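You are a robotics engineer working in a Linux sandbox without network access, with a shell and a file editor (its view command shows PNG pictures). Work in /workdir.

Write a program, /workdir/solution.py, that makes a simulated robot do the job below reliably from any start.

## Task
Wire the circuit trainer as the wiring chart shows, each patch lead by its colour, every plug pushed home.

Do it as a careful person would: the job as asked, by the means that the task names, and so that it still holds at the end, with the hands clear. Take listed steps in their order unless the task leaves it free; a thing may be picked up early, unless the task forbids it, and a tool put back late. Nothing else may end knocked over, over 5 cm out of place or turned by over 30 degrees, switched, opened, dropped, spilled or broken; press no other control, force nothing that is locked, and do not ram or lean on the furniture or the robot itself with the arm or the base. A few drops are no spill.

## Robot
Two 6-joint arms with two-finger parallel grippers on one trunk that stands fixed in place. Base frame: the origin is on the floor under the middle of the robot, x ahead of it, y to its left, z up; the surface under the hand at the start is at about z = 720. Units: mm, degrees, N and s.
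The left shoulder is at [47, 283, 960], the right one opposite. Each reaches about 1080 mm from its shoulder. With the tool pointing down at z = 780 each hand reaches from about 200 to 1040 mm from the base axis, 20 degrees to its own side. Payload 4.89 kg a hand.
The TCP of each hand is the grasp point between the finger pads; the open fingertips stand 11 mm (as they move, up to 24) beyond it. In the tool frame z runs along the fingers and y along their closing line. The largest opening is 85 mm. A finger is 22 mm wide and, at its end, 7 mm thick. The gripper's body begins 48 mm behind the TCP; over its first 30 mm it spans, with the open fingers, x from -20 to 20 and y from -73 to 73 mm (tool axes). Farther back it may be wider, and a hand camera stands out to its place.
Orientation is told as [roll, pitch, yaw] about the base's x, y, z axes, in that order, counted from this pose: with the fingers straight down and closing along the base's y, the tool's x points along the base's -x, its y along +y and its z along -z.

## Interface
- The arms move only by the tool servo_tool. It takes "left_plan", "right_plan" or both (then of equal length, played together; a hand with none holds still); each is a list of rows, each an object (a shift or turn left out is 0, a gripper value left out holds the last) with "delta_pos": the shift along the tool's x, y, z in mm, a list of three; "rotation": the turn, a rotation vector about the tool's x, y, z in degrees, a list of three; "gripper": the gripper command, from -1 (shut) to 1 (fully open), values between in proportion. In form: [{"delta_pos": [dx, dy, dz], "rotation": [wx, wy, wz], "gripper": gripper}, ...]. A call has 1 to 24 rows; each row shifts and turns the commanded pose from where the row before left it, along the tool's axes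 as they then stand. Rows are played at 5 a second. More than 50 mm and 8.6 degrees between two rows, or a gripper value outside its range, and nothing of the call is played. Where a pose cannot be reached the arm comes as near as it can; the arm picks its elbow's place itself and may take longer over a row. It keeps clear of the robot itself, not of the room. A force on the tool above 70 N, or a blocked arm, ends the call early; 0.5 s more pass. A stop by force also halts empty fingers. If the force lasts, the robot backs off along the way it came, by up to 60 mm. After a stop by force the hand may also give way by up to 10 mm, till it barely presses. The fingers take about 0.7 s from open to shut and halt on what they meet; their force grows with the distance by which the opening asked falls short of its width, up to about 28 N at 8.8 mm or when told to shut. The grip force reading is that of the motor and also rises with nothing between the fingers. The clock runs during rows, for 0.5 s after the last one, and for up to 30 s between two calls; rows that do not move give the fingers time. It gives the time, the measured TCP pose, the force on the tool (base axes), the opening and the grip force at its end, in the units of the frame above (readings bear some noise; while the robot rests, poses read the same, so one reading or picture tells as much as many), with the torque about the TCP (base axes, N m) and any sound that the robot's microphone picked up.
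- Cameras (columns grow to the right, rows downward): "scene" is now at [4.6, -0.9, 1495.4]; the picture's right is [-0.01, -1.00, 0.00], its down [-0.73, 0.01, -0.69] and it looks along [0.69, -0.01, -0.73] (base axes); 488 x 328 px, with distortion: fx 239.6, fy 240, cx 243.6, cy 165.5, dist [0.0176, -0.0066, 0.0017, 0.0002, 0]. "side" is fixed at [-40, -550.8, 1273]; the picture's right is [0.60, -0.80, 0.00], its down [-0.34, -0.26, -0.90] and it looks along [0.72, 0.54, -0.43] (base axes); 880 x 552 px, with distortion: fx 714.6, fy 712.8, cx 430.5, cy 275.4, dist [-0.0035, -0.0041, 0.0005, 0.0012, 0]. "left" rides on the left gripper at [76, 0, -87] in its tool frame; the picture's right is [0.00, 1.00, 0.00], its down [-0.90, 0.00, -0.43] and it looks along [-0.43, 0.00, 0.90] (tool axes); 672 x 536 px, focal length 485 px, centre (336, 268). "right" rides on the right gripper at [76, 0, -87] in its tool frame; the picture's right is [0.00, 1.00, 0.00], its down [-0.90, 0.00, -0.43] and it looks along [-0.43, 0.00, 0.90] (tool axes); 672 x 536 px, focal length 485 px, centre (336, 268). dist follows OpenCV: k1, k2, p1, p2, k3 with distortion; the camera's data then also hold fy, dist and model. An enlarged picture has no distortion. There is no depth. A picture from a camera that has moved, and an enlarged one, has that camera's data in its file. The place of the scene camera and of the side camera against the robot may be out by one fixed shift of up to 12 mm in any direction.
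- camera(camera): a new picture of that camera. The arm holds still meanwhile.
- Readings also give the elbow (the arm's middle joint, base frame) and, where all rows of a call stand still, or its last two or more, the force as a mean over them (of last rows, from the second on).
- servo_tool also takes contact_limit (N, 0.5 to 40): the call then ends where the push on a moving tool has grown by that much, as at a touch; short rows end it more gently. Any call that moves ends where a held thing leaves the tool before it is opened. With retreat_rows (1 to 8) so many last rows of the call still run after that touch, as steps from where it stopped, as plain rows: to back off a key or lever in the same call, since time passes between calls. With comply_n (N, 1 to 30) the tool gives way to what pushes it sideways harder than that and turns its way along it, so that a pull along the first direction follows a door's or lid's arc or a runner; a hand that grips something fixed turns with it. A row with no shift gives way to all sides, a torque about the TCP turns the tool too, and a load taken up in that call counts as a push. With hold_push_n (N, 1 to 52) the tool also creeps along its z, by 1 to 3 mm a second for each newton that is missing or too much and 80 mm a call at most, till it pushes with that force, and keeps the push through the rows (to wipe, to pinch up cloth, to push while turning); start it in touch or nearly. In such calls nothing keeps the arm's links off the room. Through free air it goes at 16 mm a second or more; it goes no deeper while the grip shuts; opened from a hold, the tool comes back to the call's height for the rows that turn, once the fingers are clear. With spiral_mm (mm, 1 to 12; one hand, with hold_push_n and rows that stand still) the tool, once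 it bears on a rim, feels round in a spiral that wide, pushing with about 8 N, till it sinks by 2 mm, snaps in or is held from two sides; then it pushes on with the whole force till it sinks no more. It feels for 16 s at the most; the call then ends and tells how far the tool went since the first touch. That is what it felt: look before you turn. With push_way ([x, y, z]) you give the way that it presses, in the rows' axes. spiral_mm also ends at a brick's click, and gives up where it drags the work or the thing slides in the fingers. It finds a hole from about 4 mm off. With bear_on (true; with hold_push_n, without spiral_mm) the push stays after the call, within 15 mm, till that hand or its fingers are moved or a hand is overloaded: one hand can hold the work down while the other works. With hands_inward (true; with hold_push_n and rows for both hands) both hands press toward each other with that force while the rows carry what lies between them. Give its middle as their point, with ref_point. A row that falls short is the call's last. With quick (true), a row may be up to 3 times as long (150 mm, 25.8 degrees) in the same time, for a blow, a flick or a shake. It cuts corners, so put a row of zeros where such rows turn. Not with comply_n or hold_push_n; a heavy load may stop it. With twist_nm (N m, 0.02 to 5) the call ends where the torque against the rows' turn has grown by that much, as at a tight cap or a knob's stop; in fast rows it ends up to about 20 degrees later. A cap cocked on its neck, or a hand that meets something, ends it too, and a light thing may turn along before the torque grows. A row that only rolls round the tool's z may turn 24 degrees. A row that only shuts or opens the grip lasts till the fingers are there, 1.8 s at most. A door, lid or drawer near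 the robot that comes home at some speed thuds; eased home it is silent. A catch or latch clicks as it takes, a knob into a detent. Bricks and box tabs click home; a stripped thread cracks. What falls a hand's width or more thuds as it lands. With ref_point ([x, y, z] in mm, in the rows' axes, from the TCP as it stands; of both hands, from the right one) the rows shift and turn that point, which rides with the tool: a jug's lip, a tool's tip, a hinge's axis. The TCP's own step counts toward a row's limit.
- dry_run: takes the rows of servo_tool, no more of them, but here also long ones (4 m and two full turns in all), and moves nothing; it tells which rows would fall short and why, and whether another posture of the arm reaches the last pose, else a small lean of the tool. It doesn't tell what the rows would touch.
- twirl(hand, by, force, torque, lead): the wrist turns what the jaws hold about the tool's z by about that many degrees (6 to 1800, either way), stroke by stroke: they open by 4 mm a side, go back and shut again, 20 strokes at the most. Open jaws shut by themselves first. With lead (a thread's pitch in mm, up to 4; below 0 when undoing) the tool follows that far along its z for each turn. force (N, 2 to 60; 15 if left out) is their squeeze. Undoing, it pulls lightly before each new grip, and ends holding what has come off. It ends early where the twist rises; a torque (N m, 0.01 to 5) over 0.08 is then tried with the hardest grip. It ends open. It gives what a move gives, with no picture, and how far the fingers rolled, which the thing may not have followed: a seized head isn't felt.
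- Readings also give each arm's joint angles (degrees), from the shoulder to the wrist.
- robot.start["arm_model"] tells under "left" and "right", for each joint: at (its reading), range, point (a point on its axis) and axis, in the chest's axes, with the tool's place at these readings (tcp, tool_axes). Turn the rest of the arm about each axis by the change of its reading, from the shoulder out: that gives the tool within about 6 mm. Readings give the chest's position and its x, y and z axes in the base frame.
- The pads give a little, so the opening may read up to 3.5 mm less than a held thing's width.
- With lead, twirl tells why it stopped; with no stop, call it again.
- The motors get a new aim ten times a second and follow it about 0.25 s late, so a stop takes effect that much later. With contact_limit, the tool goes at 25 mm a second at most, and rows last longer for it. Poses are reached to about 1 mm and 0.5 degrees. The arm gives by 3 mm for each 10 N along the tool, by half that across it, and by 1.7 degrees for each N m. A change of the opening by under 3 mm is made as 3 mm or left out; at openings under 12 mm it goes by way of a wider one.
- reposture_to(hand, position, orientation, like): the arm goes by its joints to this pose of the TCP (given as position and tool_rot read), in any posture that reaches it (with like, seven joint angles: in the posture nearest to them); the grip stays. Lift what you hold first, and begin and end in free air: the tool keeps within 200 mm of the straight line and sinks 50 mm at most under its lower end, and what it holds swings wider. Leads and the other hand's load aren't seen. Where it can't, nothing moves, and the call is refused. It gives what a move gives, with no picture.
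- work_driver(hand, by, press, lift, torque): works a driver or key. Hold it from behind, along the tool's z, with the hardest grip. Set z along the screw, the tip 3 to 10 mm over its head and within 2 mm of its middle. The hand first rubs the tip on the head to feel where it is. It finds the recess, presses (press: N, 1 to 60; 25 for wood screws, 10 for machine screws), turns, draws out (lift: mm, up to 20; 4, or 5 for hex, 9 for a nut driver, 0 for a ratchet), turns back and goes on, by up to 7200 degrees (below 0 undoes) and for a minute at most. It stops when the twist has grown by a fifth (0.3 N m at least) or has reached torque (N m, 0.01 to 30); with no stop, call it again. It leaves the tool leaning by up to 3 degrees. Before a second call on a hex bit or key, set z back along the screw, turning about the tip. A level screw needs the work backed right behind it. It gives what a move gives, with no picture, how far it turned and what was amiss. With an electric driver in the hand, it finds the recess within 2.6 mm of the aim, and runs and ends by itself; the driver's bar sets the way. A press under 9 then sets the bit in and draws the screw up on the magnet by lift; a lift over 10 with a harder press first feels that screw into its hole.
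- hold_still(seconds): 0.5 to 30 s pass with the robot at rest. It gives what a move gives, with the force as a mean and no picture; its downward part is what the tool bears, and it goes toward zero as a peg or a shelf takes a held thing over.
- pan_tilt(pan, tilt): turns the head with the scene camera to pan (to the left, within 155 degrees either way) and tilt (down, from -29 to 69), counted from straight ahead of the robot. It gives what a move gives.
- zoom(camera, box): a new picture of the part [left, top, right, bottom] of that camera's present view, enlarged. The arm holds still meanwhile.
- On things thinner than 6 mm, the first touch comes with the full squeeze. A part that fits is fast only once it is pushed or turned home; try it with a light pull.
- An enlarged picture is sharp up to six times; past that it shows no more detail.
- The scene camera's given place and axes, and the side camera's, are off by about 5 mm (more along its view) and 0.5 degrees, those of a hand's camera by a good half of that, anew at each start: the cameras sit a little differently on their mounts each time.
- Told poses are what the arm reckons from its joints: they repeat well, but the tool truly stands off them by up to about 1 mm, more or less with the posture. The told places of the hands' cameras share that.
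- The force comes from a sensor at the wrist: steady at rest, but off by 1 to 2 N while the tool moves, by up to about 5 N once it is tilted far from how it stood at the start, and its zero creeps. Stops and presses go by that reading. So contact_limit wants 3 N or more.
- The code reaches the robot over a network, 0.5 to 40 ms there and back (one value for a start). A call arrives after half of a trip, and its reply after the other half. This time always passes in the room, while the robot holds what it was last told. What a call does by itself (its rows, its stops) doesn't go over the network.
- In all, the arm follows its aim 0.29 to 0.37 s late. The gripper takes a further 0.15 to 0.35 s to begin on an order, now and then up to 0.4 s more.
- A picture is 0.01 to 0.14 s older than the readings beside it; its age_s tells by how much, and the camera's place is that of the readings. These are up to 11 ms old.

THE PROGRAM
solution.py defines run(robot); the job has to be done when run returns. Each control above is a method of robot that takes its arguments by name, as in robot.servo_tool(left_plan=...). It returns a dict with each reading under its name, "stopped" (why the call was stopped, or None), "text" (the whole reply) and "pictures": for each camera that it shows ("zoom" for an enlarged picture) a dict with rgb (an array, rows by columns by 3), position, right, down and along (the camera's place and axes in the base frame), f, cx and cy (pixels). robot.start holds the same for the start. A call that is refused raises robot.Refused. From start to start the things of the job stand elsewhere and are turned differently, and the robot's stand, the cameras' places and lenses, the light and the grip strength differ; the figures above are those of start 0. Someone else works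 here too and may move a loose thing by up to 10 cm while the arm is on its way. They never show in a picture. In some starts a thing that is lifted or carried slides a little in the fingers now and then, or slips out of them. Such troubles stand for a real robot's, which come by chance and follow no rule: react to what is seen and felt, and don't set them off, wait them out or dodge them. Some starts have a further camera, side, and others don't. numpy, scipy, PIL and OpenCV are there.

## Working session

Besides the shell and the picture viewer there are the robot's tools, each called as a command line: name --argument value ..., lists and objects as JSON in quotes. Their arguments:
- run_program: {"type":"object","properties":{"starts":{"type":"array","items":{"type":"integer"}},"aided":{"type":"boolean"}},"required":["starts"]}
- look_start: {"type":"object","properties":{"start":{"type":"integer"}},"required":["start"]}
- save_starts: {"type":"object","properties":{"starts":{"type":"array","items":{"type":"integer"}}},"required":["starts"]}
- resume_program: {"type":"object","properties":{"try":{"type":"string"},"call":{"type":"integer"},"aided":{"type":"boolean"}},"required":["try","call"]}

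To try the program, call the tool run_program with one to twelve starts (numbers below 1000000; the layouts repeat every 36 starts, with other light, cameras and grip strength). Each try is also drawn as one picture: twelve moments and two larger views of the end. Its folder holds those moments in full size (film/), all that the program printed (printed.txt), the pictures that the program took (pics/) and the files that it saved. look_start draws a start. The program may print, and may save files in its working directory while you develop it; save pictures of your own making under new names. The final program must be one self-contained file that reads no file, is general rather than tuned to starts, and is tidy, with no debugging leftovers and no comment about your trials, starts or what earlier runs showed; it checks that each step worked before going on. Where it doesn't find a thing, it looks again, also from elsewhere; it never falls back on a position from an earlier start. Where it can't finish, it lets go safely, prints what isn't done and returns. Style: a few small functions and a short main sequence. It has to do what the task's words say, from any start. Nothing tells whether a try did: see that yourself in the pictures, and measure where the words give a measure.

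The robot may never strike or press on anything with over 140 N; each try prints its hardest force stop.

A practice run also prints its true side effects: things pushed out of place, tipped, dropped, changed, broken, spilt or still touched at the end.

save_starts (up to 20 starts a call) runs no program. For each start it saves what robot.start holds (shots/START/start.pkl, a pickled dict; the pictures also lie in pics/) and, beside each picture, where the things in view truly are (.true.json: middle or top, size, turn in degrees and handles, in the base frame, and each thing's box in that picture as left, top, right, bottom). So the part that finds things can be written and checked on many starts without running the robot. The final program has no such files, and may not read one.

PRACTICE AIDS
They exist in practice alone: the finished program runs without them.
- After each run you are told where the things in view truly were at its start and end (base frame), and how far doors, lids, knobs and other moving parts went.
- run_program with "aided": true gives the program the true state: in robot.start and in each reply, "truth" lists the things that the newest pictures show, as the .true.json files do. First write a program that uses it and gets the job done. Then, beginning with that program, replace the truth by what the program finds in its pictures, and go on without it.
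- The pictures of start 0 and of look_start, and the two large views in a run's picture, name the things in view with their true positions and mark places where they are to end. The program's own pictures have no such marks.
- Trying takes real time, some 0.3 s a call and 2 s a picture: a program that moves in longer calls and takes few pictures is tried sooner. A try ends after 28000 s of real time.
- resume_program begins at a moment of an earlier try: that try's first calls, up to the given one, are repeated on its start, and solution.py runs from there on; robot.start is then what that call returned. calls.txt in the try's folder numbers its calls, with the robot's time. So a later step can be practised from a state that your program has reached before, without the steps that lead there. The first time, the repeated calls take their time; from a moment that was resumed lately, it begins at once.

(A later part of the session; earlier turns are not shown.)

```bash
cd /workdir && cat src/c_view.py src/d_plug.py
```

```text
# ---------------------------------------------------------------- pictures, the panel and the chart

class View:
    """A picture and the pinhole camera that took it."""

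    def __init__(self, picture, hand=None):
        self.rgb, self.f = np.asarray(picture["rgb"], np.float32), picture["f"]
        self.centre = np.array([picture["cx"], picture["cy"]]) - 0.5
        self.told = Pose(np.array(picture["position"]), np.stack([picture[k] for k in ("right", "down", "along")], 1))
        self.side, self.white, self.opening = (hand.side, hand.white, hand.width) if hand else (None, np.ones(3), None)
        self.camera, self.maps = remounted(self.told, hand.mount) if hand else self.told, {}

    @property
    def tool(self):
        axes = self.told.R @ CAMERA_AXES.T
        return Pose(self.told.p - axes @ CAMERA_AT, axes)

    def project(self, points):
        local = (points - self.camera.p) @ self.camera.R
        return self.f * local[..., :2] / np.maximum(local[..., 2:], 1) + self.centre

    def scale(self, points):
        """Pixels to the mm at these points."""
        return self.f / np.maximum((points - self.camera.p) @ self.camera.R[:, 2], 1)

    def sample(self, image, points, outside=0.0, order=1):
        pixels = self.project(points)
        return ndimage.map_coordinates(image, [pixels[..., 1], pixels[..., 0]], order=order, cval=outside)


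def inks(rgb, window):
    """How much each pixel looks like each printing ink, judged against the white near it."""
    size = (int(window) | 1,) * 2
    white = cv2.blur(cv2.dilate(cv2.blur(rgb, (3, 3)), np.ones(size, np.uint8)), size)
    r, g, b = np.moveaxis(rgb / (white + 5), -1, 0)
    found = {"red": (r - np.maximum(g, b)) / 0.45, "blue": (b - np.maximum(r, g)) / 0.2,
             "green": (g - np.maximum(r, b)) / 0.15, "yellow": np.minimum((g - b) / 0.35, (r - b) / 0.45)}
    found["black"] = (0.85 - np.maximum(np.maximum(r, g), b)) / 0.4 - np.maximum(found["blue"], 0)
    return {ink: np.clip(amount, 0, 1) for ink, amount in found.items()}


def standing_at(places, height, lean=0.0):
    """Poses from rows of x, y and yaw."""
    places = np.asarray(places, float)
    return Pose(np.concatenate([places[..., :2], np.full_like(places[..., :1], height)], -1),
                spin(places[..., 2]) @ turn([0, lean, 0]))


def find_marks(view, marks, height, lean, middle, reach):
    """The x, y and yaw at which the ten coloured terminal marks best fit the picture, and how well."""
    scale = view.scale(standing_at(middle, height, lean).point(marks.mean(0)))
    maps, best, quality = inks(view.rgb, 36 * scale), np.array(middle, float), 0.0
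    weights = np.array([0.4 if ink == "black" else 1.0 for ink in TERMINAL_INKS])
    for span, step in ((reach, (7, 7, 3)), ((12, 12, 5), (1, 1, 0.5))):
        places = best + grid(*[np.arange(-s, s + 0.1, d) for s, d in zip(span, step)])
        points = standing_at(places, height, lean).world(marks)
        spots = {ink: cv2.GaussianBlur(m, (0, 0), 6 * scale) - cv2.GaussianBlur(m, (0, 0), 16 * scale) for ink, m in maps.items()}
        found = np.stack([view.sample(spots[ink], points[:, i]) for i, ink in enumerate(TERMINAL_INKS)], 1)
        score = np.sqrt(np.clip(found, 0, 0.5)) @ weights / weights.sum()
        best, quality = places[np.argmax(score)], score.max()
    return best, quality


def socket_centre(view, guess):
    """Where the rim of a socket's disc puts its centre on the panel, or None if too little of it shows."""
    dimmest, rays, centre = view.rgb.min(2), around(UP, 48), guess.copy()
    for span in (4.5, 3.0, 1.5):
        radii = SOCKET_RADIUS + np.arange(-span, span, 0.1)
        profile = view.sample(dimmest, centre + rays[:, None] * radii[:, None], np.nan)
        rise = np.nan_to_num(profile[:, 8:] - profile[:, :-8])
        peak = np.maximum(rise - rise.max(1, keepdims=True) / 2, 0)
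        seen = rise.max(1) > 8
        if seen.sum() < 26:
            return None
        rim = (peak[seen] @ radii[4:-4]) / peak[seen].sum(1)
        fit = least_squares(lambda x: rim - rays[seen, :2] @ x[:2] - x[2], [0, 0, SOCKET_RADIUS], loss="cauchy", f_scale=0.3)
        centre[:2] += fit.x[:2]
    return centre if np.sum(np.abs(fit.fun) < 0.35) >= 26 and abs(fit.x[2] - SOCKET_RADIUS) < 0.9 else None


def seen_sockets(view, kit):
    centres = [socket_centre(view, guess) for guess in kit.world(SOCKETS)]
    return [(index, centre) for index, centre in enumerate(centres) if centre is not None]


def place_of(pose):
    return np.array([pose.p[0], pose.p[1], np.degrees(np.arctan2(-pose.R[0, 1], pose.R[1, 1]))])


def find_panel(view, kit, reach=(35, 35, 6)):
    """The kit's exact pose in a hand's picture and the sockets that show it, or None."""
    place, quality = find_marks(view, SOCKETS, kit.p[2], 0, place_of(kit), reach)
    seen = seen_sockets(view, standing_at(place, kit.p[2]))
    if len(seen) < 4:
        return None
    index, centres = (np.array(column) for column in zip(*seen))
    fit = least_squares(lambda x: (standing_at(x, kit.p[2]).world(SOCKETS[index]) - centres).ravel(), place, loss="soft_l1")
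    return standing_at(fit.x, kit.p[2]), index, view.project(centres)


def calibrate(hand, room):
    """Finds how the hand's camera truly sits, what white looks like to it, and the kit's pose."""
    side, sightings = SIDE[hand.side], []
    for lean, distance, yaw in (((20, 0), 330, 0), ((45, 0), 250, 0), ((25, 30 * side), 250, -50),
                                ((5, 10 * side), 230, -100), ((15, -20 * side), 280, 40), ((20, 0), 260, 0)):
        view = hand.look(room, room.kit.point(SOCKETS.mean(0)), lean, distance, yaws=(yaw, 0.7 * yaw))
        found = view and find_panel(view, room.kit)
        if found:
            room.kit = found[0]
            sightings.append((view, found[1], found[2]))

    def misfit(x):
        sockets = standing_at(x[6:9], x[9]).world(SOCKETS)
        for view, _, _ in sightings:
            view.camera = remounted(view.told, x[:6])
        return np.concatenate([(view.project(sockets[index]) - pixels).ravel() for view, index, pixels in sightings])

    if len(sightings) < 4:
        raise Trouble("the panel was not seen well enough")
    fit = least_squares(misfit, np.r_[hand.mount, place_of(room.kit), room.kit.p[2]], loss="soft_l1")
    if np.percentile(np.abs(fit.fun), 85) > 1.5:
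        raise Trouble("the views of the panel disagree")
    hand.mount = fit.x[:6]
    hand.kit = room.kit = standing_at(fit.x[6:9], fit.x[9])
    view, face = sightings[0][0], room.kit.world(grid(np.arange(-80, 0, 5), np.arange(-150, 150, 5), [0]))
    white = np.array([np.median(view.sample(view.rgb[..., c], face)) for c in range(3)])
    hand.white = white / white.mean()


def find_room(robot):
    """The kit and the chart, roughly, as the head camera shows them."""
    for pan, tilt in ((None, None), (0, 44), (15, 44), (-15, 44), (0, 32)):
        if pan is not None:
            robot.pan_tilt(pan=pan, tilt=tilt)
        view = View(robot.zoom(camera="scene", box=[122, 40, 366, 204])["pictures"]["zoom"])
        kit, kit_quality = find_marks(view, SOCKETS, TABLE_Z + PANEL_HEIGHT, 0, (620, 0, 0), (280, 320, 24))
        chart, chart_quality = find_marks(view, CHART_RINGS, TABLE_Z, CHART_LEAN, kit + (200, 0, 0), (150, 280, 36))
        if min(kit_quality, chart_quality) > 0.45:
            return Room(standing_at(kit, TABLE_Z + PANEL_HEIGHT), standing_at(chart, TABLE_Z, CHART_LEAN))
    raise Trouble("the trainer and its chart were not found")


def drawn_wire(view, chart, ink):
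    """The two terminals that a line of this ink joins, straight or by a square detour, or None."""
    best, ends = 20, None
    for (first, a), (second, b) in combinations(zip(TERMINALS, CHART_RINGS), 2):
        for detour in np.r_[0, -60:-20:3, 21:61:3] if a[2] == b[2] else [0]:
            corners = [a, a + detour * UP, b + detour * UP, b]
            line = np.concatenate([np.linspace(p, q, int(norm(q - p) / 2)) for p, q in zip(corners, corners[1:])])
            inked = view.sample(ink, chart.world(line[norm(line[:, None] - CHART_RINGS).min(1) > 12])) > 0.4
            score = 2 * inked.sum() - 10 * (~inked).sum()
            if score > best:
                best, ends = score, (first, second)
    return ends


def read_chart(hand, room):
    """The pair of terminals for each colour; also settles where the chart stands."""
    for lean in ((48, 10), (40, -15), (55, 25), (35, 0)):
        view = hand.look(room, room.chart.point([0, 0, 165]), (lean[0], lean[1] * SIDE[hand.side]), 480)
        if view is None:
            continue
        place, quality = find_marks(view, CHART_RINGS, TABLE_Z, CHART_LEAN, place_of(room.chart), (49, 49, 9))
        if quality > 0.5:
            room.chart = standing_at(place, TABLE_Z, CHART_LEAN)
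            maps = inks(view.rgb, 36 * view.scale(room.chart.point([0, 0, 150])))
            wiring = {colour: drawn_wire(view, room.chart, cv2.dilate(maps[colour], None)) for colour in COLOURS}
            if all(wiring.values()) and len(set(sum(wiring.values(), ()))) == 2 * len(COLOURS):
                return wiring
    raise Trouble("the chart could not be read")

# ---------------------------------------------------------------- finding plugs and cords

class Plug(namedtuple("Plug", "centre pin boot score")):
    """The middle of a plug's body, the directions of its pin and boot, and how well the pictures showed it."""

    @property
    def tip(self):
        return self.centre + (PLUG_HALF + PIN_LENGTH) * self.pin

    @property
    def spine(self):
        return self.centre + np.outer(np.linspace(-11, 11, 6), self.pin)

    @property
    def boot_line(self):
        return self.centre + BOOT_AT * self.pin + np.outer(np.arange(PLUG_RADIUS, BOOT_END + 1, 2), self.boot)

    @property
    def surface(self):
        rims = [self.centre + end * self.pin + PLUG_RADIUS * around(self.pin, 10) for end in (-PLUG_HALF, 0, PLUG_HALF)]
        return np.concatenate(rims + [[self.tip]])

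    def within(self, pose):
        return Plug(pose.local(self.centre[None])[0], self.pin @ pose.R, self.boot @ pose.R, self.score)

    def out_of(self, pose):
        return Plug(pose.point(self.centre), pose.R @ self.pin, pose.R @ self.boot, self.score)


def tint(view, colour):
    """A picture that is high where a lead's colour is."""
    if ("tint", colour) not in view.maps:
        r, g, b = np.moveaxis(cv2.GaussianBlur(view.rgb, (0, 0), 0.7) / view.white.astype(np.float32), -1, 0)
        level = np.maximum(np.maximum(r, g), b) + 12
        view.maps["tint", colour] = {
            "red": lambda: np.minimum(r - 2 * g + b, r - g) / level / 0.6,
            "blue": lambda: (b - np.maximum(r, g)) / level / 0.42,
            "yellow": lambda: np.minimum(2 * g - r - b, r - b - np.maximum(g - r, 0) * 3) / level / 0.5,
            "black": lambda: -np.log(level - 6) / 0.9}[colour]()
    return view.maps["tint", colour]


def likeness(view, colour, scale):
    """0 to 1: how surely each pixel belongs to a lead of that colour."""
    if ("likeness", colour) not in view.maps:
        amount = tint(view, colour)
        if colour == "black":
            disc = cv2.getStructuringElement(cv2.MORPH_ELLIPSE, (int(30 * scale) | 1,) * 2)
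            darker = amount - cv2.morphologyEx(cv2.blur(amount, (3, 3)), cv2.MORPH_OPEN, disc)
            r, g, b = np.moveaxis(cv2.GaussianBlur(view.rgb, (0, 0), 1.0) / view.white.astype(np.float32), -1, 0)
            coloured = np.abs(r - b) / (np.maximum(r, b) + 15)
            amount = darker * np.clip((0.42 - coloured) / 0.2, 0, 1)
        view.maps["likeness", colour] = np.clip((amount - 0.3) / 0.35, 0, 1).astype(np.float32)
    return view.maps["likeness", colour]


def free_depth(view, room):
    """How deep each pixel sees before it meets the kit: 0 on the fingers, below 0 on the trainer's devices."""
    if "depth" not in view.maps:
        height, width = view.rgb.shape[:2]
        rows, columns = np.arange(0.5, height, 2), np.arange(0.5, width, 2)
        pixels = grid(rows, columns)[:, ::-1]
        rays = np.c_[(pixels - view.centre) / view.f, np.ones(len(pixels))] @ view.camera.R.T @ room.kit.R
        origin, inverse = room.kit.local(view.camera.p[None])[0], (1 / (rays.T + 1e-9)).astype(np.float32)
        depth = np.full(len(pixels), 2000.0, np.float32)
        for index, box in enumerate(KIT_BOXES):
            a, b = (box - origin).astype(np.float32)[:, :, None] * inverse
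            enter, leave = np.minimum(a, b).max(0), np.maximum(a, b).min(0)
            depth = np.where((0 < enter) & (enter < np.minimum(leave, np.abs(depth))), enter if index < 5 else -enter, depth)
        depth = cv2.resize(depth.reshape(len(rows), -1), (width, height), interpolation=cv2.INTER_NEAREST)
        for box, _ in hand_boxes(view.opening)[:4] + hand_boxes(view.opening)[5:9]:
            corners = view.project(view.tool.world(grid(*(box + [[-1.5], [1.5]]).T)))
            cv2.fillConvexPoly(depth, cv2.convexHull(np.clip(corners, -5000, 5000).astype(np.int32)), 0)
        view.maps["depth"] = depth
    return view.maps["depth"]


def visible(view, room, points, plain=True):
    """Which points nothing hides; if plain, only those that are not seen against a device."""
    depth = view.sample(free_depth(view, room), points, order=0)
    return (depth if plain else np.abs(depth)) > view.f / view.scale(points) - 1.5


def outline(view, centre, axis):
    """Points on the outline of a plug's body as this camera sees it, and the outward direction at each."""
    sight = centre - view.camera.p
    depth = square_to(sight, axis)
    across, lean = np.cross(axis, depth), PLUG_RADIUS / max(sight @ depth, 2 * PLUG_RADIUS)
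    points, outward = [], []
    for sign in (1, -1):
        rim = sign * across * np.sqrt(1 - lean ** 2) - depth * lean
        along = np.linspace(1.5 - PLUG_HALF, PLUG_HALF - 1.5, 14)[:, None]
        points.append(centre + along * axis + PLUG_RADIUS * rim)
        outward.append(np.tile(rim, (14, 1)))
        end = centre + sign * PLUG_HALF * axis
        shows = (end - view.camera.p) @ axis * sign < 0
        angle = np.radians(np.linspace(-60, 60, 9))[:, None]
        rims = np.sin(angle) * across + np.cos(angle) * depth * (1 if shows else -1)
        points.append(end + PLUG_RADIUS * rims)
        normals = np.cross(np.cross(axis, rims), points[-1] - view.camera.p)
        outward.append(unit(normals) * np.sign(normals @ axis * sign)[:, None])
    return np.concatenate(points), np.concatenate(outward)


def edge_offsets(view, image, points, outward, span):
    """How far out from each point the picture's value falls most steeply, and by how much it falls."""
    step = 0.5 / view.scale(points.mean(0))
    offsets = np.arange(-span - 3 * step, span + 3.5 * step, step)
    profile = view.sample(image, points[:, None] + outward[:, None] * offsets[:, None], np.nan)
    fall, offsets = np.nan_to_num(profile[:, :-6] - profile[:, 6:]), offsets[3:-3]
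    best = np.argmax(fall * (1 - 0.5 * (offsets / span) ** 2), 1)
    strength = fall[np.arange(len(best)), best]
    near = np.abs(np.arange(len(offsets)) - best[:, None]) <= 4
    peak = np.maximum(fall - strength[:, None] / 2, 0) * near + 1e-9
    return peak @ offsets / peak.sum(1), strength


def fit_body(views, room, colour, centre, axis, spans=(5, 4, 3, 2, 1.5), stiffness=0.02):
    """Fits the body's outline to the edges in all views; gives the centre, the axis and the share that fits.

    The stiffness, a number or a matrix over shifts and turns, holds the fit to its first guess.
    """
    moved, stiffness = np.zeros(6), np.dot(stiffness, np.eye(6))
    for span in spans:
        rows, gaps, weights = [], [], []
        for view in views:
            points, outward = outline(view, centre, axis)
            gap, strength = edge_offsets(view, tint(view, colour), points, outward, span)
            seen = visible(view, room, points + 1.5 * outward, False) | visible(view, room, points + 3 * UP, False)
            rows.append(np.c_[outward, np.cross(points - centre, outward) / PLUG_HALF][seen])
            gaps.append(gap[seen])
            weights.append(np.clip(strength[seen] / 0.3, 0, 1))
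        rows, gaps, weights, change = np.concatenate(rows), np.concatenate(gaps), np.concatenate(weights), np.zeros(6)
        for tolerance in (span, span / 2, span / 3, span / 4):
            trust = weights / (1 + ((gaps - rows @ change) / tolerance) ** 2) ** 2
            change = np.linalg.solve(rows.T @ (rows * trust[:, None]) + stiffness + 0.04 * span * np.eye(6),
                                     rows.T @ (trust * gaps) - stiffness @ moved)
        centre, axis, moved = centre + change[:3], turn(np.degrees(change[3:] / PLUG_HALF)) @ axis, moved + change
    return centre, axis, np.sum(weights * (np.abs(gaps - rows @ change) < 0.7)) / max(len(gaps), min(24 * len(views), 70))


def votes(views, room, images, points):
    """The mean of the pictures over the views that see each point, and how many those are."""
    seen = np.array([visible(view, room, points) for view in views])
    values = np.array([view.sample(image, points) for view, image in zip(views, images)])
    return (values * seen).sum(0) / np.maximum(seen.sum(0), 1), seen.sum(0)


def pin_evidence(views, room, centre, axis):
    """How clearly a thin pin stands out beyond the body in that direction."""
    found, line = [], centre + np.outer(PLUG_HALF + np.arange(2, PIN_LENGTH - 1.5), axis)
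    for view in views:
        across = unit(np.cross(axis, centre - view.camera.p))
        strip = line[:, None] + np.outer(np.arange(-3.2, 3.3, 0.4), across)
        rgb = np.log(np.stack([view.sample(view.rgb[..., c], strip, 100) for c in range(3)], -1) + 15)
        seen = visible(view, room, line) & ~behind_body(view, centre, axis, line)
        if seen.sum() >= 4:
            profile = np.median(rgb[seen], 0)
            inner = profile[5:12, None]
            found.append(np.minimum(norm(inner - profile[:2]).min(1), norm(inner - profile[-2:]).min(1)).max())
    return np.mean(np.minimum(found, 0.8)) / 0.8 if found else 0.3


def behind_body(view, centre, axis, points, margin=0.8):
    """Which points fall on the body in this picture, or within a margin of it."""
    rim, outward = outline(view, centre, axis)
    sides = ConvexHull(view.project(rim + margin * outward)).equations
    return (view.project(points) @ sides[:, :2].T + sides[:, 2]).max(-1) < 0


def boot_evidence(views, room, colour, centre, axis):
    """The likeliest direction of the boot if the pin points that way, and how well it shows."""
    ways = around(axis, 48)
    points = centre + BOOT_AT * axis + ways[:, None] * np.arange(8.5, BOOT_END + 1, 1.5)[:, None]
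    total, count = 0.0, 0.0
    for view in views:
        seen = visible(view, room, points) & ~behind_body(view, centre, axis, points)
        image = likeness(view, colour, view.scale(centre))
        total, count = total + (view.sample(image, points) * seen).sum(1), count + seen.sum(1)
    score = (total + 1.0) / (count + 3.0) * (room.kit_distance(points[:, -1]) > -0.5)
    score = ndimage.gaussian_filter1d(score, 0.8, mode="wrap")
    return ways[np.argmax(score)], score.max()


def orient(views, room, colour, centre, axis, score):
    """Tells the pin's end from the top by the pin and by where the boot sits."""
    choices = []
    for pin in (axis, -axis):
        boot, boot_score = boot_evidence(views, room, colour, centre, pin)
        buried = room.kit_distance(centre[None] + (PLUG_HALF + 9) * pin)[0] < -1.5
        evidence = boot_score + pin_evidence(views, room, centre, pin) - 2 * buried + 6 * (pin[2] < -0.9)
        choices.append((evidence, Plug(centre, pin, boot, score)))
    return max(choices, key=lambda choice: choice[0])[1]


def find_plugs(views, room, colour, middle, reach):
    """The plugs of one colour that the views show within reach of a place, best first."""
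    span, ways = np.arange(-reach, reach, 3.5), unit(grid(*[np.arange(-3, 4)] * 2, np.arange(4)))
    ways = np.unique(ways[norm(ways) > 0].round(3), axis=0)
    points = grid(middle[0] + span, middle[1] + span, room.kit.p[2] + np.arange(-46.5, 63, 3.5))
    cores = []
    for view in views:
        scale = view.scale(middle)
        disc = cv2.getStructuringElement(cv2.MORPH_ELLIPSE, (int(6 * scale) | 1,) * 2)
        cores.append(cv2.erode(cv2.GaussianBlur(likeness(view, colour, scale), (0, 0), 1.2 * scale), disc))
    points = points[np.sum([view.sample(core, points, order=0) > 0.3 for view, core in zip(views, cores)], 0) >= 2]
    points = points[room.distance(points) > 3.5]
    vote, count = votes(views, room, cores, points)
    vote *= np.minimum(count, 3) / 3
    points, vote = points[vote > 0.25], vote[vote > 0.25]
    fits = []
    for _ in range(14):
        if not len(vote) or vote.max() < 0.25:
            break
        seed = points[np.argmax(vote)]
        vote[norm(points - seed) < 11] = 0
        centres = seed + ways[:, None] * np.arange(-12, 13, 3)[:, None]
        lines = centres[:, :, None] + ways[:, None, None] * np.linspace(-13, 13, 7)[:, None]
        filled = (votes(views, room, cores, lines)[0] * (room.kit_distance(lines.reshape(-1, 3)) > 3).reshape(lines.shape[:-1])).mean(2)
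        way, shift = np.unravel_index(np.argmax(filled), filled.shape)
        centre, axis, share = fit_body(views, room, colour, centres[way, shift], ways[way])
        body = Plug(centre, axis, None, 0).spine
        vote[cKDTree(body).query(points)[0] < 9 * (share > 0.5)] = 0
        if room.distance(body).min() > 3:
            fits.append(Plug(centre, axis, None, share * np.sqrt(votes(views, room, cores, body)[0].mean())))
    plugs = []
    for fit in sorted(fits, key=lambda fit: -fit.score):
        if fit.score > 0.15 and all(cKDTree(plug.spine).query(fit.spine)[0].min() > 9 for plug in plugs):
            plugs.append(orient(views, room, colour, fit.centre, fit.pin, fit.score))
    return plugs


def printed_places(views, room):
    """For each lead's colour, the places in the kit's frame where the bare panel looks like it."""
    face, places = grid(np.arange(-90, 90), np.arange(-160, 160), [0]), {}
    for colour in COLOURS:
        images = [likeness(view, colour, view.scale(room.kit.p)) for view in views]
        places[colour] = cKDTree(face[votes(views, room, images, room.kit.world(face))[0] > 0.25])
    return places


def lead_points(views, room, middle, reach, height, without=None, step=2.5):
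    """For each colour, the points round a place that the views agree belong to its lead, leaving out one plug."""
    span = np.arange(-reach, reach, step)
    points = grid(middle[0] + span, middle[1] + span, np.arange(TABLE_Z + 1.5, middle[2] + height, step))
    masks = []
    for view in views:
        scale = view.scale(middle)
        disc = cv2.getStructuringElement(cv2.MORPH_ELLIPSE, (int(0.6 * step * scale) | 1,) * 2)
        masks.append(sum(cv2.dilate((likeness(view, colour, scale) > 0.5).astype(np.uint8), disc) << bit
                         for bit, colour in enumerate(COLOURS)))
    points = points[np.sum([view.sample(mask, points, order=0) > 0 for view, mask in zip(views, masks)], 0) >= 3]
    points = points[(room.kit_distance(points) > 1) & (room.chart_distance(points) > 6)]
    hits, misses = np.zeros((len(COLOURS), len(points))), np.zeros(len(points))
    for view, mask in zip(views, masks):
        seen, found = visible(view, room, points), view.sample(mask, points, order=0)
        if without:
            seen &= ~covered(view, without, points)
        rays = points - view.camera.p
        behind = room.kit.local(view.camera.p + rays * (room.kit.p[2] - view.camera.p[2]) / rays[:, 2:])
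        for bit, colour in enumerate(COLOURS):
            hits[bit] += seen & (found >> bit & 1 > 0) & (room.prints[colour].query(behind, distance_upper_bound=3)[0] > 2.5)
        misses += seen & (found == 0)
    return {colour: points[(count >= 3) & (misses == 0)] for colour, count in zip(COLOURS, hits)}


def covered(view, plug, points):
    """Which points fall on a plug's body or boot in this picture."""
    boot = cKDTree(view.project(plug.boot_line)).query(view.project(points))[0] < 4.5 * view.scale(plug.centre)
    return boot | behind_body(view, plug.centre, plug.pin, points, 2.0)


def cord_pieces(points):
    """Places on a cord and its direction at each, as rows of six, from the points that belong to its lead."""
    tree, pieces, left = cKDTree(points), [], np.ones(len(points), bool)
    while left.any():
        seed = points[np.argmax(left)]
        left[tree.query_ball_point(seed, 8)] = False
        middle = points[tree.query_ball_point(seed, 6)].mean(0)
        near = points[tree.query_ball_point(middle, 11)]
        if len(near) > 10:
            spread, axes = np.linalg.eigh(np.cov(near.T))
            if spread[0] < 4 and spread[2] > max(20, 2.5 * spread[1]):
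                pieces.append(np.r_[(middle + near.mean(0)) / 2, axes[:, 2]])
    return np.reshape(pieces, (-1, 6))


def standing_plug(views, room, colour, terminal):
    """How well a lead's colour fills the space over a socket, and the plug that fits best there."""
    centre = room.socket(terminal) + PLUG_HALF * UP
    images = [likeness(view, colour, view.scale(centre)) for view in views]
    filled, count = votes(views, room, images, centre + np.outer(np.arange(0, 15, 2), UP))
    fits = [fit_body(views, room, colour, centre + lift * UP, -UP, (3, 2, 1.5, 1), 0.3) for lift in (0, 5, 10)]
    centre, pin, share = max(fits, key=lambda fit: fit[2])
    return filled.mean() if count.mean() > 1.5 else np.nan, Plug(centre, pin, None, share)
```

```bash
cd /workdir && cat src/e_plan.py src/f_work.py
```

```text
# ---------------------------------------------------------------- planning

# The slack of a grasp is the length of cord between the fingers and the plug.
Grasp = namedtuple("Grasp", "cost pose opening slack")

# Angles between the fingers and the pin at which a plug can be stood up, each with its cost.
# Above 0 the pin leans towards the camera.
LEANS = {0: 0.0, 15: 0.0, 30: 0.0, 45: 0.5, 60: 2.0, -15: 1.0, -60: 4.0, -75: 4.0}
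AZIMUTHS = np.arange(0.0, 360.0, 15.0)
DICE = np.random.default_rng(0)


def turning(a, b):
    """The angle between two sets of axes."""
    return np.degrees(np.arccos(np.clip((np.sum(a * b, axis=(-2, -1)) - 1) / 2, -1, 1)))


def pinches(point, axis, leans, shifts, bites):
    """Poses that pinch a rod from above, with a corner of the pads so far along it and so far past it; and their leans."""
    roll, lean, shift, bite = grid(AZIMUTHS, leans, shifts, bites).T[..., None]
    closing = turn(roll * axis) @ unit(np.cross(axis, [1e-3, 0, 1]))
    beside, sign, sin, cos = np.cross(closing, axis), np.where(lean < 0, -1, 1), np.sin(np.radians(lean)), np.cos(np.radians(lean))
    axes = np.stack([sin * axis + cos * beside, closing, cos * axis - sin * beside], -1)
    corner = point + shift * axis - sign * bite * beside
    from_above = axes[:, 2, 2] < -0.35
    return Pose(corner + sign * PAD_HALF * axes[..., 0] - PAD_END * axes[..., 2], axes).pick(from_above), lean[from_above, 0]


def hold(poses, line):
    """How many of a line's points are well between the pads."""
    x, _, z = np.moveaxis(poses.local(line), -1, 0)
    return np.clip(np.minimum(PAD_HALF - np.abs(x), PAD_END - z) / 3, 0, 1).sum(1)


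def tangle(poses, opening, leads):
    """The cost of the leads that lie between or under the fingers, or in the rest of the hand's way."""
    fingers = np.array([[-PAD_HALF - 1, -opening / 2 - 7, PAD_END - 36], [PAD_HALF + 1, opening / 2 + 7, PAD_END]])
    near = leads[norm(leads - poses.p.mean(0)) < 70]
    pinched = (box_distance(poses.local(near), fingers) < 0).sum(1)
    brushed = (hand_distance(poses, opening, leads[::6]) < 1).sum(1)
    return 1.5 * np.sqrt(pinched) + 0.8 * np.sqrt(brushed)


def rate(hand, room, poses, costs, openings, spared, gap, leads, slack=0.0):
    """The best of these poses, as grasps, that keep clear of the kit and stay that far from the spared points."""
    grasps = []
    for extra, opening in enumerate(openings):
        tips = grid([-PAD_HALF, PAD_HALF], np.outer([-1, 1], [5, opening / 2 + 7]).ravel(), [PAD_END])
        index = np.flatnonzero(np.isfinite(costs))
        index = index[room.distance(poses.pick(index).world(tips)).min(1) > 0.6]
        for width in (opening, opening - 9):
            index = index[hand_distance(poses.pick(index), width, spared).min(1) > gap]
        index = index[hand.arm.solve(poses.pick(index))[1] > 5]
        index = index[np.argsort(costs[index])[:700]]
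        clear = room.clearance(hand.arm, poses.pick(index), hand_points(opening))
        index, clear = index[clear > 0.6], clear[clear > 0.6]
        if len(index):
            total = costs[index] + extra + np.maximum(1.2 - clear, 0) + tangle(poses.pick(index), opening, leads)
            grasps += [Grasp(cost, poses.pick(i), opening, slack) for cost, i in zip(total, index)]
    return grasps


def alike(a, b, angle):
    return norm(a.pose.p - b.pose.p) < 22 and turning(a.pose.R, b.pose.R) < angle


def distinct(grasps, count=20):
    """The cheapest grasps, no two alike."""
    chosen = []
    for grasp in sorted(grasps, key=lambda grasp: grasp.cost):
        if len(chosen) < count and not any(alike(grasp, other, 10) for other in chosen):
            chosen.append(grasp)
    return chosen


def body_pinches(plug, axis, leans):
    poses, lean = pinches(plug.centre, axis, leans, np.arange(-26, 5, 2), (4.2, 4.9, 5.6, 8, 11))
    held = hold(poses, plug.centre + np.outer(np.arange(0.5 - PLUG_HALF, PLUG_HALF), plug.pin))
    return poses, lean, np.where(held > 4, 14 / np.maximum(held, 4), np.inf)


def seating_grasps(hand, room, plug, leads):
    """Grasps in which a plug can be stood in a socket."""
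    poses, lean, costs = body_pinches(plug, plug.pin, list(LEANS))
    lowest = ((poses.world([[-PAD_HALF, 0, PAD_END], [PAD_HALF, 0, PAD_END]]) - plug.centre) @ plug.pin).max(1)
    hides_pin = np.maximum(poses.R[:, :, 0] @ plug.boot - 0.3, 0)
    costs = np.where(lowest < 10, costs + [LEANS[a] for a in lean] + 3 * hides_pin, np.inf)
    return distinct(rate(hand, room, poses, costs, (22.0, 17.0), plug.boot_line, 3.8, leads))


def underside(room, plug):
    """The side on which to lay a plug: as it lies but not on its boot, or turned over if its cord holds the pin up."""
    flank, level = np.cross(plug.pin, plug.boot), square_to(-UP, plug.pin)
    upper_flank = flank if flank[2] > 0 else -flank
    if plug.pin[2] > 0.3 and room.kit_distance(plug.tip[None])[0] > 8:
        return upper_flank
    return level if level @ plug.boot < 0 else -upper_flank


def moving_grasps(hand, room, plug, cord, leads):
    """Grasps on a plug's body or on its cord in which it can be laid down elsewhere."""
    grasps, below = [], underside(room, plug)

    def awkwardness(poses):
        return 0.12 * np.maximum(between(poses.R[..., 2], below) - max(50, between(-UP, below) - 60), 0)

    for axis in (plug.pin, -plug.pin):
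        poses, _, costs = body_pinches(plug, axis, [0, 30, 45, 60, 75, 90, -30, -60, -75])
        costs += awkwardness(poses) + 6 * np.maximum(-poses.R[:, :, 2] @ plug.boot - 0.6, 0)
        grasps += rate(hand, room, poses, costs, (22.0, 17.0), plug.boot_line, 3.8, leads)
    pieces = np.r_[[np.r_[plug.boot_line[-1] + 3 * plug.boot, plug.boot]], cord_pieces(cord)]
    gaps = norm(pieces[:, None, :3] - pieces[:, :3])
    slacks = 10 + dijkstra(gaps * np.clip(gaps / 20, 1, 2), indices=0)
    for slack, piece in sorted(zip(slacks, pieces.tolist())):
        if slack > 220 or slack > 60 and len(grasps) > 600:
            break
        place, way = np.reshape(piece, (2, 3))
        poses = stack([pinches(place, axis, (90, 65, -65, 40, -40), (-11, -4), (1.2, 2.5, 4, 7))[0] for axis in (way, -way)])
        line = place + np.outer(np.arange(-8, 9, 2), way)
        held, others = hold(poses, line), leads[cKDTree(line).query(leads)[0] > 7.5]
        costs = np.where(held > 2, 2 + 14 / np.maximum(held, 2) + 0.04 * slack + awkwardness(poses), np.inf)
        grasps += rate(hand, room, poses, costs, (15.0,), plug.surface, 1.5, others, slack)
    return distinct(grasps, 30)


def upright(held, socket, height, azimuths):
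    """Tool poses that hold a plug upright with its tip that high over a socket."""
    axes = spin(azimuths) @ TOOL_DOWN @ swing(held.pin, UP)
    return Pose(socket + height * UP - axes @ held.tip, axes)


def hovers(hand, room, held, axes, terminal, leads, wanted):
    """Poses over a terminal from which a held plug can be set in, its cord clear of the wanted terminals; best first."""
    socket = room.socket(terminal)
    poses = upright(held, socket, -PIN_LENGTH, AZIMUTHS)
    stages = stack([poses, poses.shifted(50 * UP), poses.back(35)])
    gap = room.clearance(hand.arm, stages, hand_points(22.0)).reshape(3, -1).min(0)
    margin = hand.arm.solve(stages)[1].reshape(3, -1).min(0)
    costs = 0.3 * np.maximum(10 - gap, 0) + 0.15 * np.maximum(15 - margin, 0) + 0.004 * turning(poses.R, axes)
    boots = poses.R @ held.boot
    cords = socket + boots[:, None] * np.arange(20.0, 101, 10)[:, None]
    for other in wanted - {terminal}:
        costs += 4 * np.exp(-(norm(cords - room.socket(other)).min(1) / 22) ** 2)
    costs += 1.5 * (room.distance(cords[:, :3] + 10 * UP).min(1) < 2) + 0.6 * (boots @ room.kit.R[:, 0] + 1)
    costs += tangle(poses, 22.0, leads)
    return [(costs[i], poses.pick(i).shifted((PIN_LENGTH + 45) * UP)) for i in np.argsort(costs) if gap[i] > 4]


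def easy_to_take(hand, room, spot, pins):
    """For a plug that lies at a spot in each of these directions, the share of nearby directions that let the hand come from its tail."""
    along = square_to(pins, UP)
    axes = np.stack([unit(along + 1.2 * UP), np.cross(along, UP), unit(1.2 * along - UP)], -1)
    poses = Pose(spot + 15 * UP - 25 * axes[..., 2], axes)
    free = np.minimum(room.clearance(hand.arm, poses, hand_points(22.0)), room.clearance(hand.arm, poses.back(50), hand_points(22.0)))
    return ndimage.uniform_filter1d((free > 3) * 1.0, 5, mode="wrap")


def resting_poses(hand, room, held, below, anchor, reach, leads, chance):
    """Poses that lay a held plug on the open part of the board, within reach of its other end; best first."""
    spots = room.kit.world(grid(np.arange(-180, 0, 20), np.arange(-330, 331, 30), [BOARD_Z + PLUG_RADIUS]))
    costs = 0.1 * np.maximum(75 - room.kit_distance(spots, KIT_BOXES[2:]), 0) + 0.1 * np.maximum(norm(spots - anchor) - reach, 0)
    costs += 0.1 * np.maximum(45 - cKDTree(leads).query(spots)[0], 0) + 0.01 * norm(spots - hand.aim.p)
    costs += chance * DICE.random(len(costs))
    options = []
    for index, tilt in product(np.argsort(costs)[:6], (58, 40)):
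        axes = spin(AZIMUTHS) @ TOOL_DOWN @ swing(UP, below, tilt).T
        lowest = (hand.probes @ axes[0, 2]).min()
        places = spots[index] - axes @ held.centre
        places[:, 2] = room.kit.p[2] + BOARD_Z + 1.5 - lowest
        poses = Pose(places, axes)
        gap = np.minimum(room.clearance(hand.arm, poses, hand.probes), room.clearance(hand.arm, poses.back(35), hand.probes))
        drop = (held.surface @ axes[0, 2]).min() - lowest
        total = costs[index] + 0.2 * drop + 0.15 * between(axes[0] @ below, -UP) + 0.01 * turning(axes, hand.aim.R)
        total -= 8 * easy_to_take(hand, room, spots[index], axes @ held.pin) + 1.5 * axes @ held.boot @ unit(anchor - spots[index])
        total += chance * DICE.random(len(total))
        options += [(total[i], poses.pick(i)) for i in np.flatnonzero(gap > 1)]
    return [pose for _, pose in sorted(options, key=lambda option: option[0])]


# ---------------------------------------------------------------- handling one plug

# Where a pin is tried round a socket's middle: in the plane of the pads, in which its place is less sure, and across.
PECKS = sorted(((along + (across != 0), across) for across in (0, 1.4, -1.4) for along in range(-8, 9, 2)),
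               key=lambda peck: np.hypot(peck[0] / 2.2, peck[1]))


def look_again(hand, room, colour, plug, stiffness, slides=(0,)):
    """A plug's pose as one enlarged picture shows it; it may have slid along itself by about so much."""
    view, best = hand.close_up(plug.centre + 7 * plug.pin, 80), None
    for slide in slides:
        centre, pin, share = fit_body([view], room, colour, plug.centre + slide * plug.pin, plug.pin, (5, 4, 3, 2, 1.5, 1), stiffness)
        if best is None or share > best.score + 0.15:
            best = Plug(centre, pin, square_to(plug.boot, pin), share)
        if best.score > 0.45:
            break
    return best


def find_in_hand(hand, room, colour, held):
    """Where a held plug now sits. It may slide along itself, but it stays flat between the pads."""
    closing = np.array([0.0, 1.0, 0.0])
    held = held._replace(centre=held.centre * (1 - closing), pin=square_to(held.pin, closing))
    ways = np.kron(np.eye(2), hand.pose.R @ np.c_[np.cross(closing, held.pin), closing, held.pin])
    stiffness = ways @ np.diag([0.8, 0.3, 0.02, 1.0, 0.8, 0.1]) @ ways.T
    seen = look_again(hand, room, colour, held.out_of(hand.pose), stiffness, (0, 6, -6))
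    return seen.within(hand.pose) if seen.score > 0.35 else held


def take(hand, room, colour, plug, grasp):
    """Grips and lifts a plug; gives its pose in the tool's frame."""
    hand.grip(grasp.opening)
    hand.go(hand.way(room, [grasp.pose.back(50)], room.kit.p[2] + CARRY_HEIGHT))
    pose = grasp.pose
    if not grasp.slack:
        seen = look_again(hand, room, colour, plug, 0.5)
        if seen.score < 0.15:
            raise Trouble("the plug is not where it was seen")
        if seen.score > 0.4:
            change = swing(plug.pin, seen.pin)
            pose, plug = Pose(seen.centre + change @ (pose.p - plug.centre), change @ pose.R), seen
            pose = pose.shifted(UP * np.clip(0.8 - room.clearance(hand.arm, stack([pose]), hand.probes)[0], 0, 2))
    if hand.follow(stack([stretch(hand.aim, pose.back(10), 10), stretch(pose.back(10), pose, 2)]), contact_limit=6):
        if norm(hand.pose.p - pose.p) > 3.5:
            raise Trouble("the fingers met something on their way to the plug")
        hand.move(hand.pose.shifted(0.5 * UP))
    hand.grip(0.0)
    if not (1.0 < hand.width < 8 if grasp.slack else 11.5 < hand.width < 14.2):
        hand.grip(grasp.opening)
        raise Trouble("the fingers did not close on the plug")
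    held, standing = plug.within(hand.pose), plug.pin[2] < -0.9
    hand.load = held.surface
    hand.carefully(hand.aim.shifted(35 * (-plug.pin if standing else UP)), 7, 20 if standing else GUARD)
    return held


def let_go(hand, opening):
    hand.grip(opening)
    hand.carefully(hand.aim.back(35), 10)


def lay_down(hand, room, poses, slack):
    """Lays what the hand holds down at the first of these poses that it has a clear way to."""
    above = room.kit.p[2] + max(90, 40 + slack)
    hand.go(hand.way(room, [pose.shifted(25 * UP) for pose in poses[:30]], above), contact_limit=GUARD)
    hand.move(hand.aim.shifted(-25 * UP), step=3, contact_limit=5)
    let_go(hand, 28.0)
    hand.carefully(hand.aim.shifted(50 * UP), 10)


def set_in(hand, room, held, terminal):
    """Lowers a held plug's pin into a socket; where it lands beside the hole, it is tried again close by."""
    touch = Pose(room.socket(terminal) - hand.aim.R @ held.tip, hand.aim.R)
    ways, height = np.array([np.cross(touch.R[:, 1], UP), touch.R[:, 1]]), 6.0
    hand.go(stretch(hand.aim, touch.shifted(height * UP), 8), contact_limit=GUARD)
    for peck in PECKS:
        over = touch.shifted(peck @ ways + height * UP)
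        hand.go(stack([over]))
        hand.follow(stack([over, stretch(over, over.shifted(-22 * UP), 1.0)]), contact_limit=5)
        if hand.pose.p[2] < touch.p[2] - 2:
            hand.move(hand.aim.shifted(-14 * UP), step=1.2, contact_limit=16)
        depth = touch.p[2] - hand.pose.p[2]
        if depth > 4:
            return
        height = 4 + max(-depth, 0)
        hand.move(hand.aim.shifted((height + depth) * UP))
    hand.move(hand.aim.shifted(30 * UP), step=10)
    raise Trouble("the pin did not find socket " + terminal)


def fingertips_over(hand, room, poses, costs, height):
    """Shuts the fingers and brings them that high over the cheapest pose that can be reached; gives that pose."""
    hand.grip(0.0)
    goals = [poses.pick(index).shifted(height * UP) for index in np.argsort(costs) if np.isfinite(costs[index])]
    path = hand.way(room, goals, poses.p[0, 2] + height)
    hand.go(path, contact_limit=GUARD)
    return path.pick(-1).shifted(-height * UP)


def press_home(hand, room, terminal, leads):
    """Presses a plug down with the shut fingertips, ever harder, until it snaps in; gives how far it still stands out."""
    top = room.socket(terminal) + (2 * PLUG_HALF + PAD_END - 0.3) * UP
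    poses = Pose(np.tile(top, (len(AZIMUTHS), 1)), spin(AZIMUTHS) @ TOOL_DOWN)
    home = fingertips_over(hand, room, poses, 0.02 * turning(poses.R, hand.aim.R) + tangle(poses, 0.0, leads), 24)
    unloaded = hand.force[2]
    hand.move(home.shifted(-6 * UP), step=3, rest=1)
    for _ in range(10):
        push = hand.force[2] - unloaded
        if push > 47 or "snap" in hand.reply["text"] or hand.pose.p[2] < top[2] - 3:
            break
        hand.move(hand.aim.shifted(-np.clip((52 - push) / 3.3, 2, 5) * UP), step=2.5, rest=1)
    proud = hand.pose.p[2] - top[2]
    hand.move(home.shifted(45 * UP), step=15)
    return proud


def sweep_aside(hand, room, terminal, cord, leads, chance):
    """Pushes a cord that lies over a socket aside with the shut fingertips."""
    socket, axes = room.socket(terminal), spin(AZIMUTHS) @ TOOL_DOWN
    ways, offset = axes[:, :, 0], cord.mean(0) - socket
    starts = Pose(socket + (PAD_END + 1.3) * UP - 20 * ways, axes)
    gaps = [room.clearance(hand.arm, starts.shifted(length * ways), hand_points(13.0)) for length in (0, 15, 30, 45)]
    costs = tangle(starts, 0.0, leads) - 0.5 * ways @ offset + chance * DICE.random(len(ways))
    start = fingertips_over(hand, room, starts, np.where(np.min(gaps, 0) > 0.5, costs, np.inf), 55)
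    hand.move(start, step=4, contact_limit=4)
    hand.move(hand.aim.shifted(45 * start.R[:, 0]), step=4, contact_limit=5)
    hand.carefully(hand.aim.shifted(70 * UP), 10)
```

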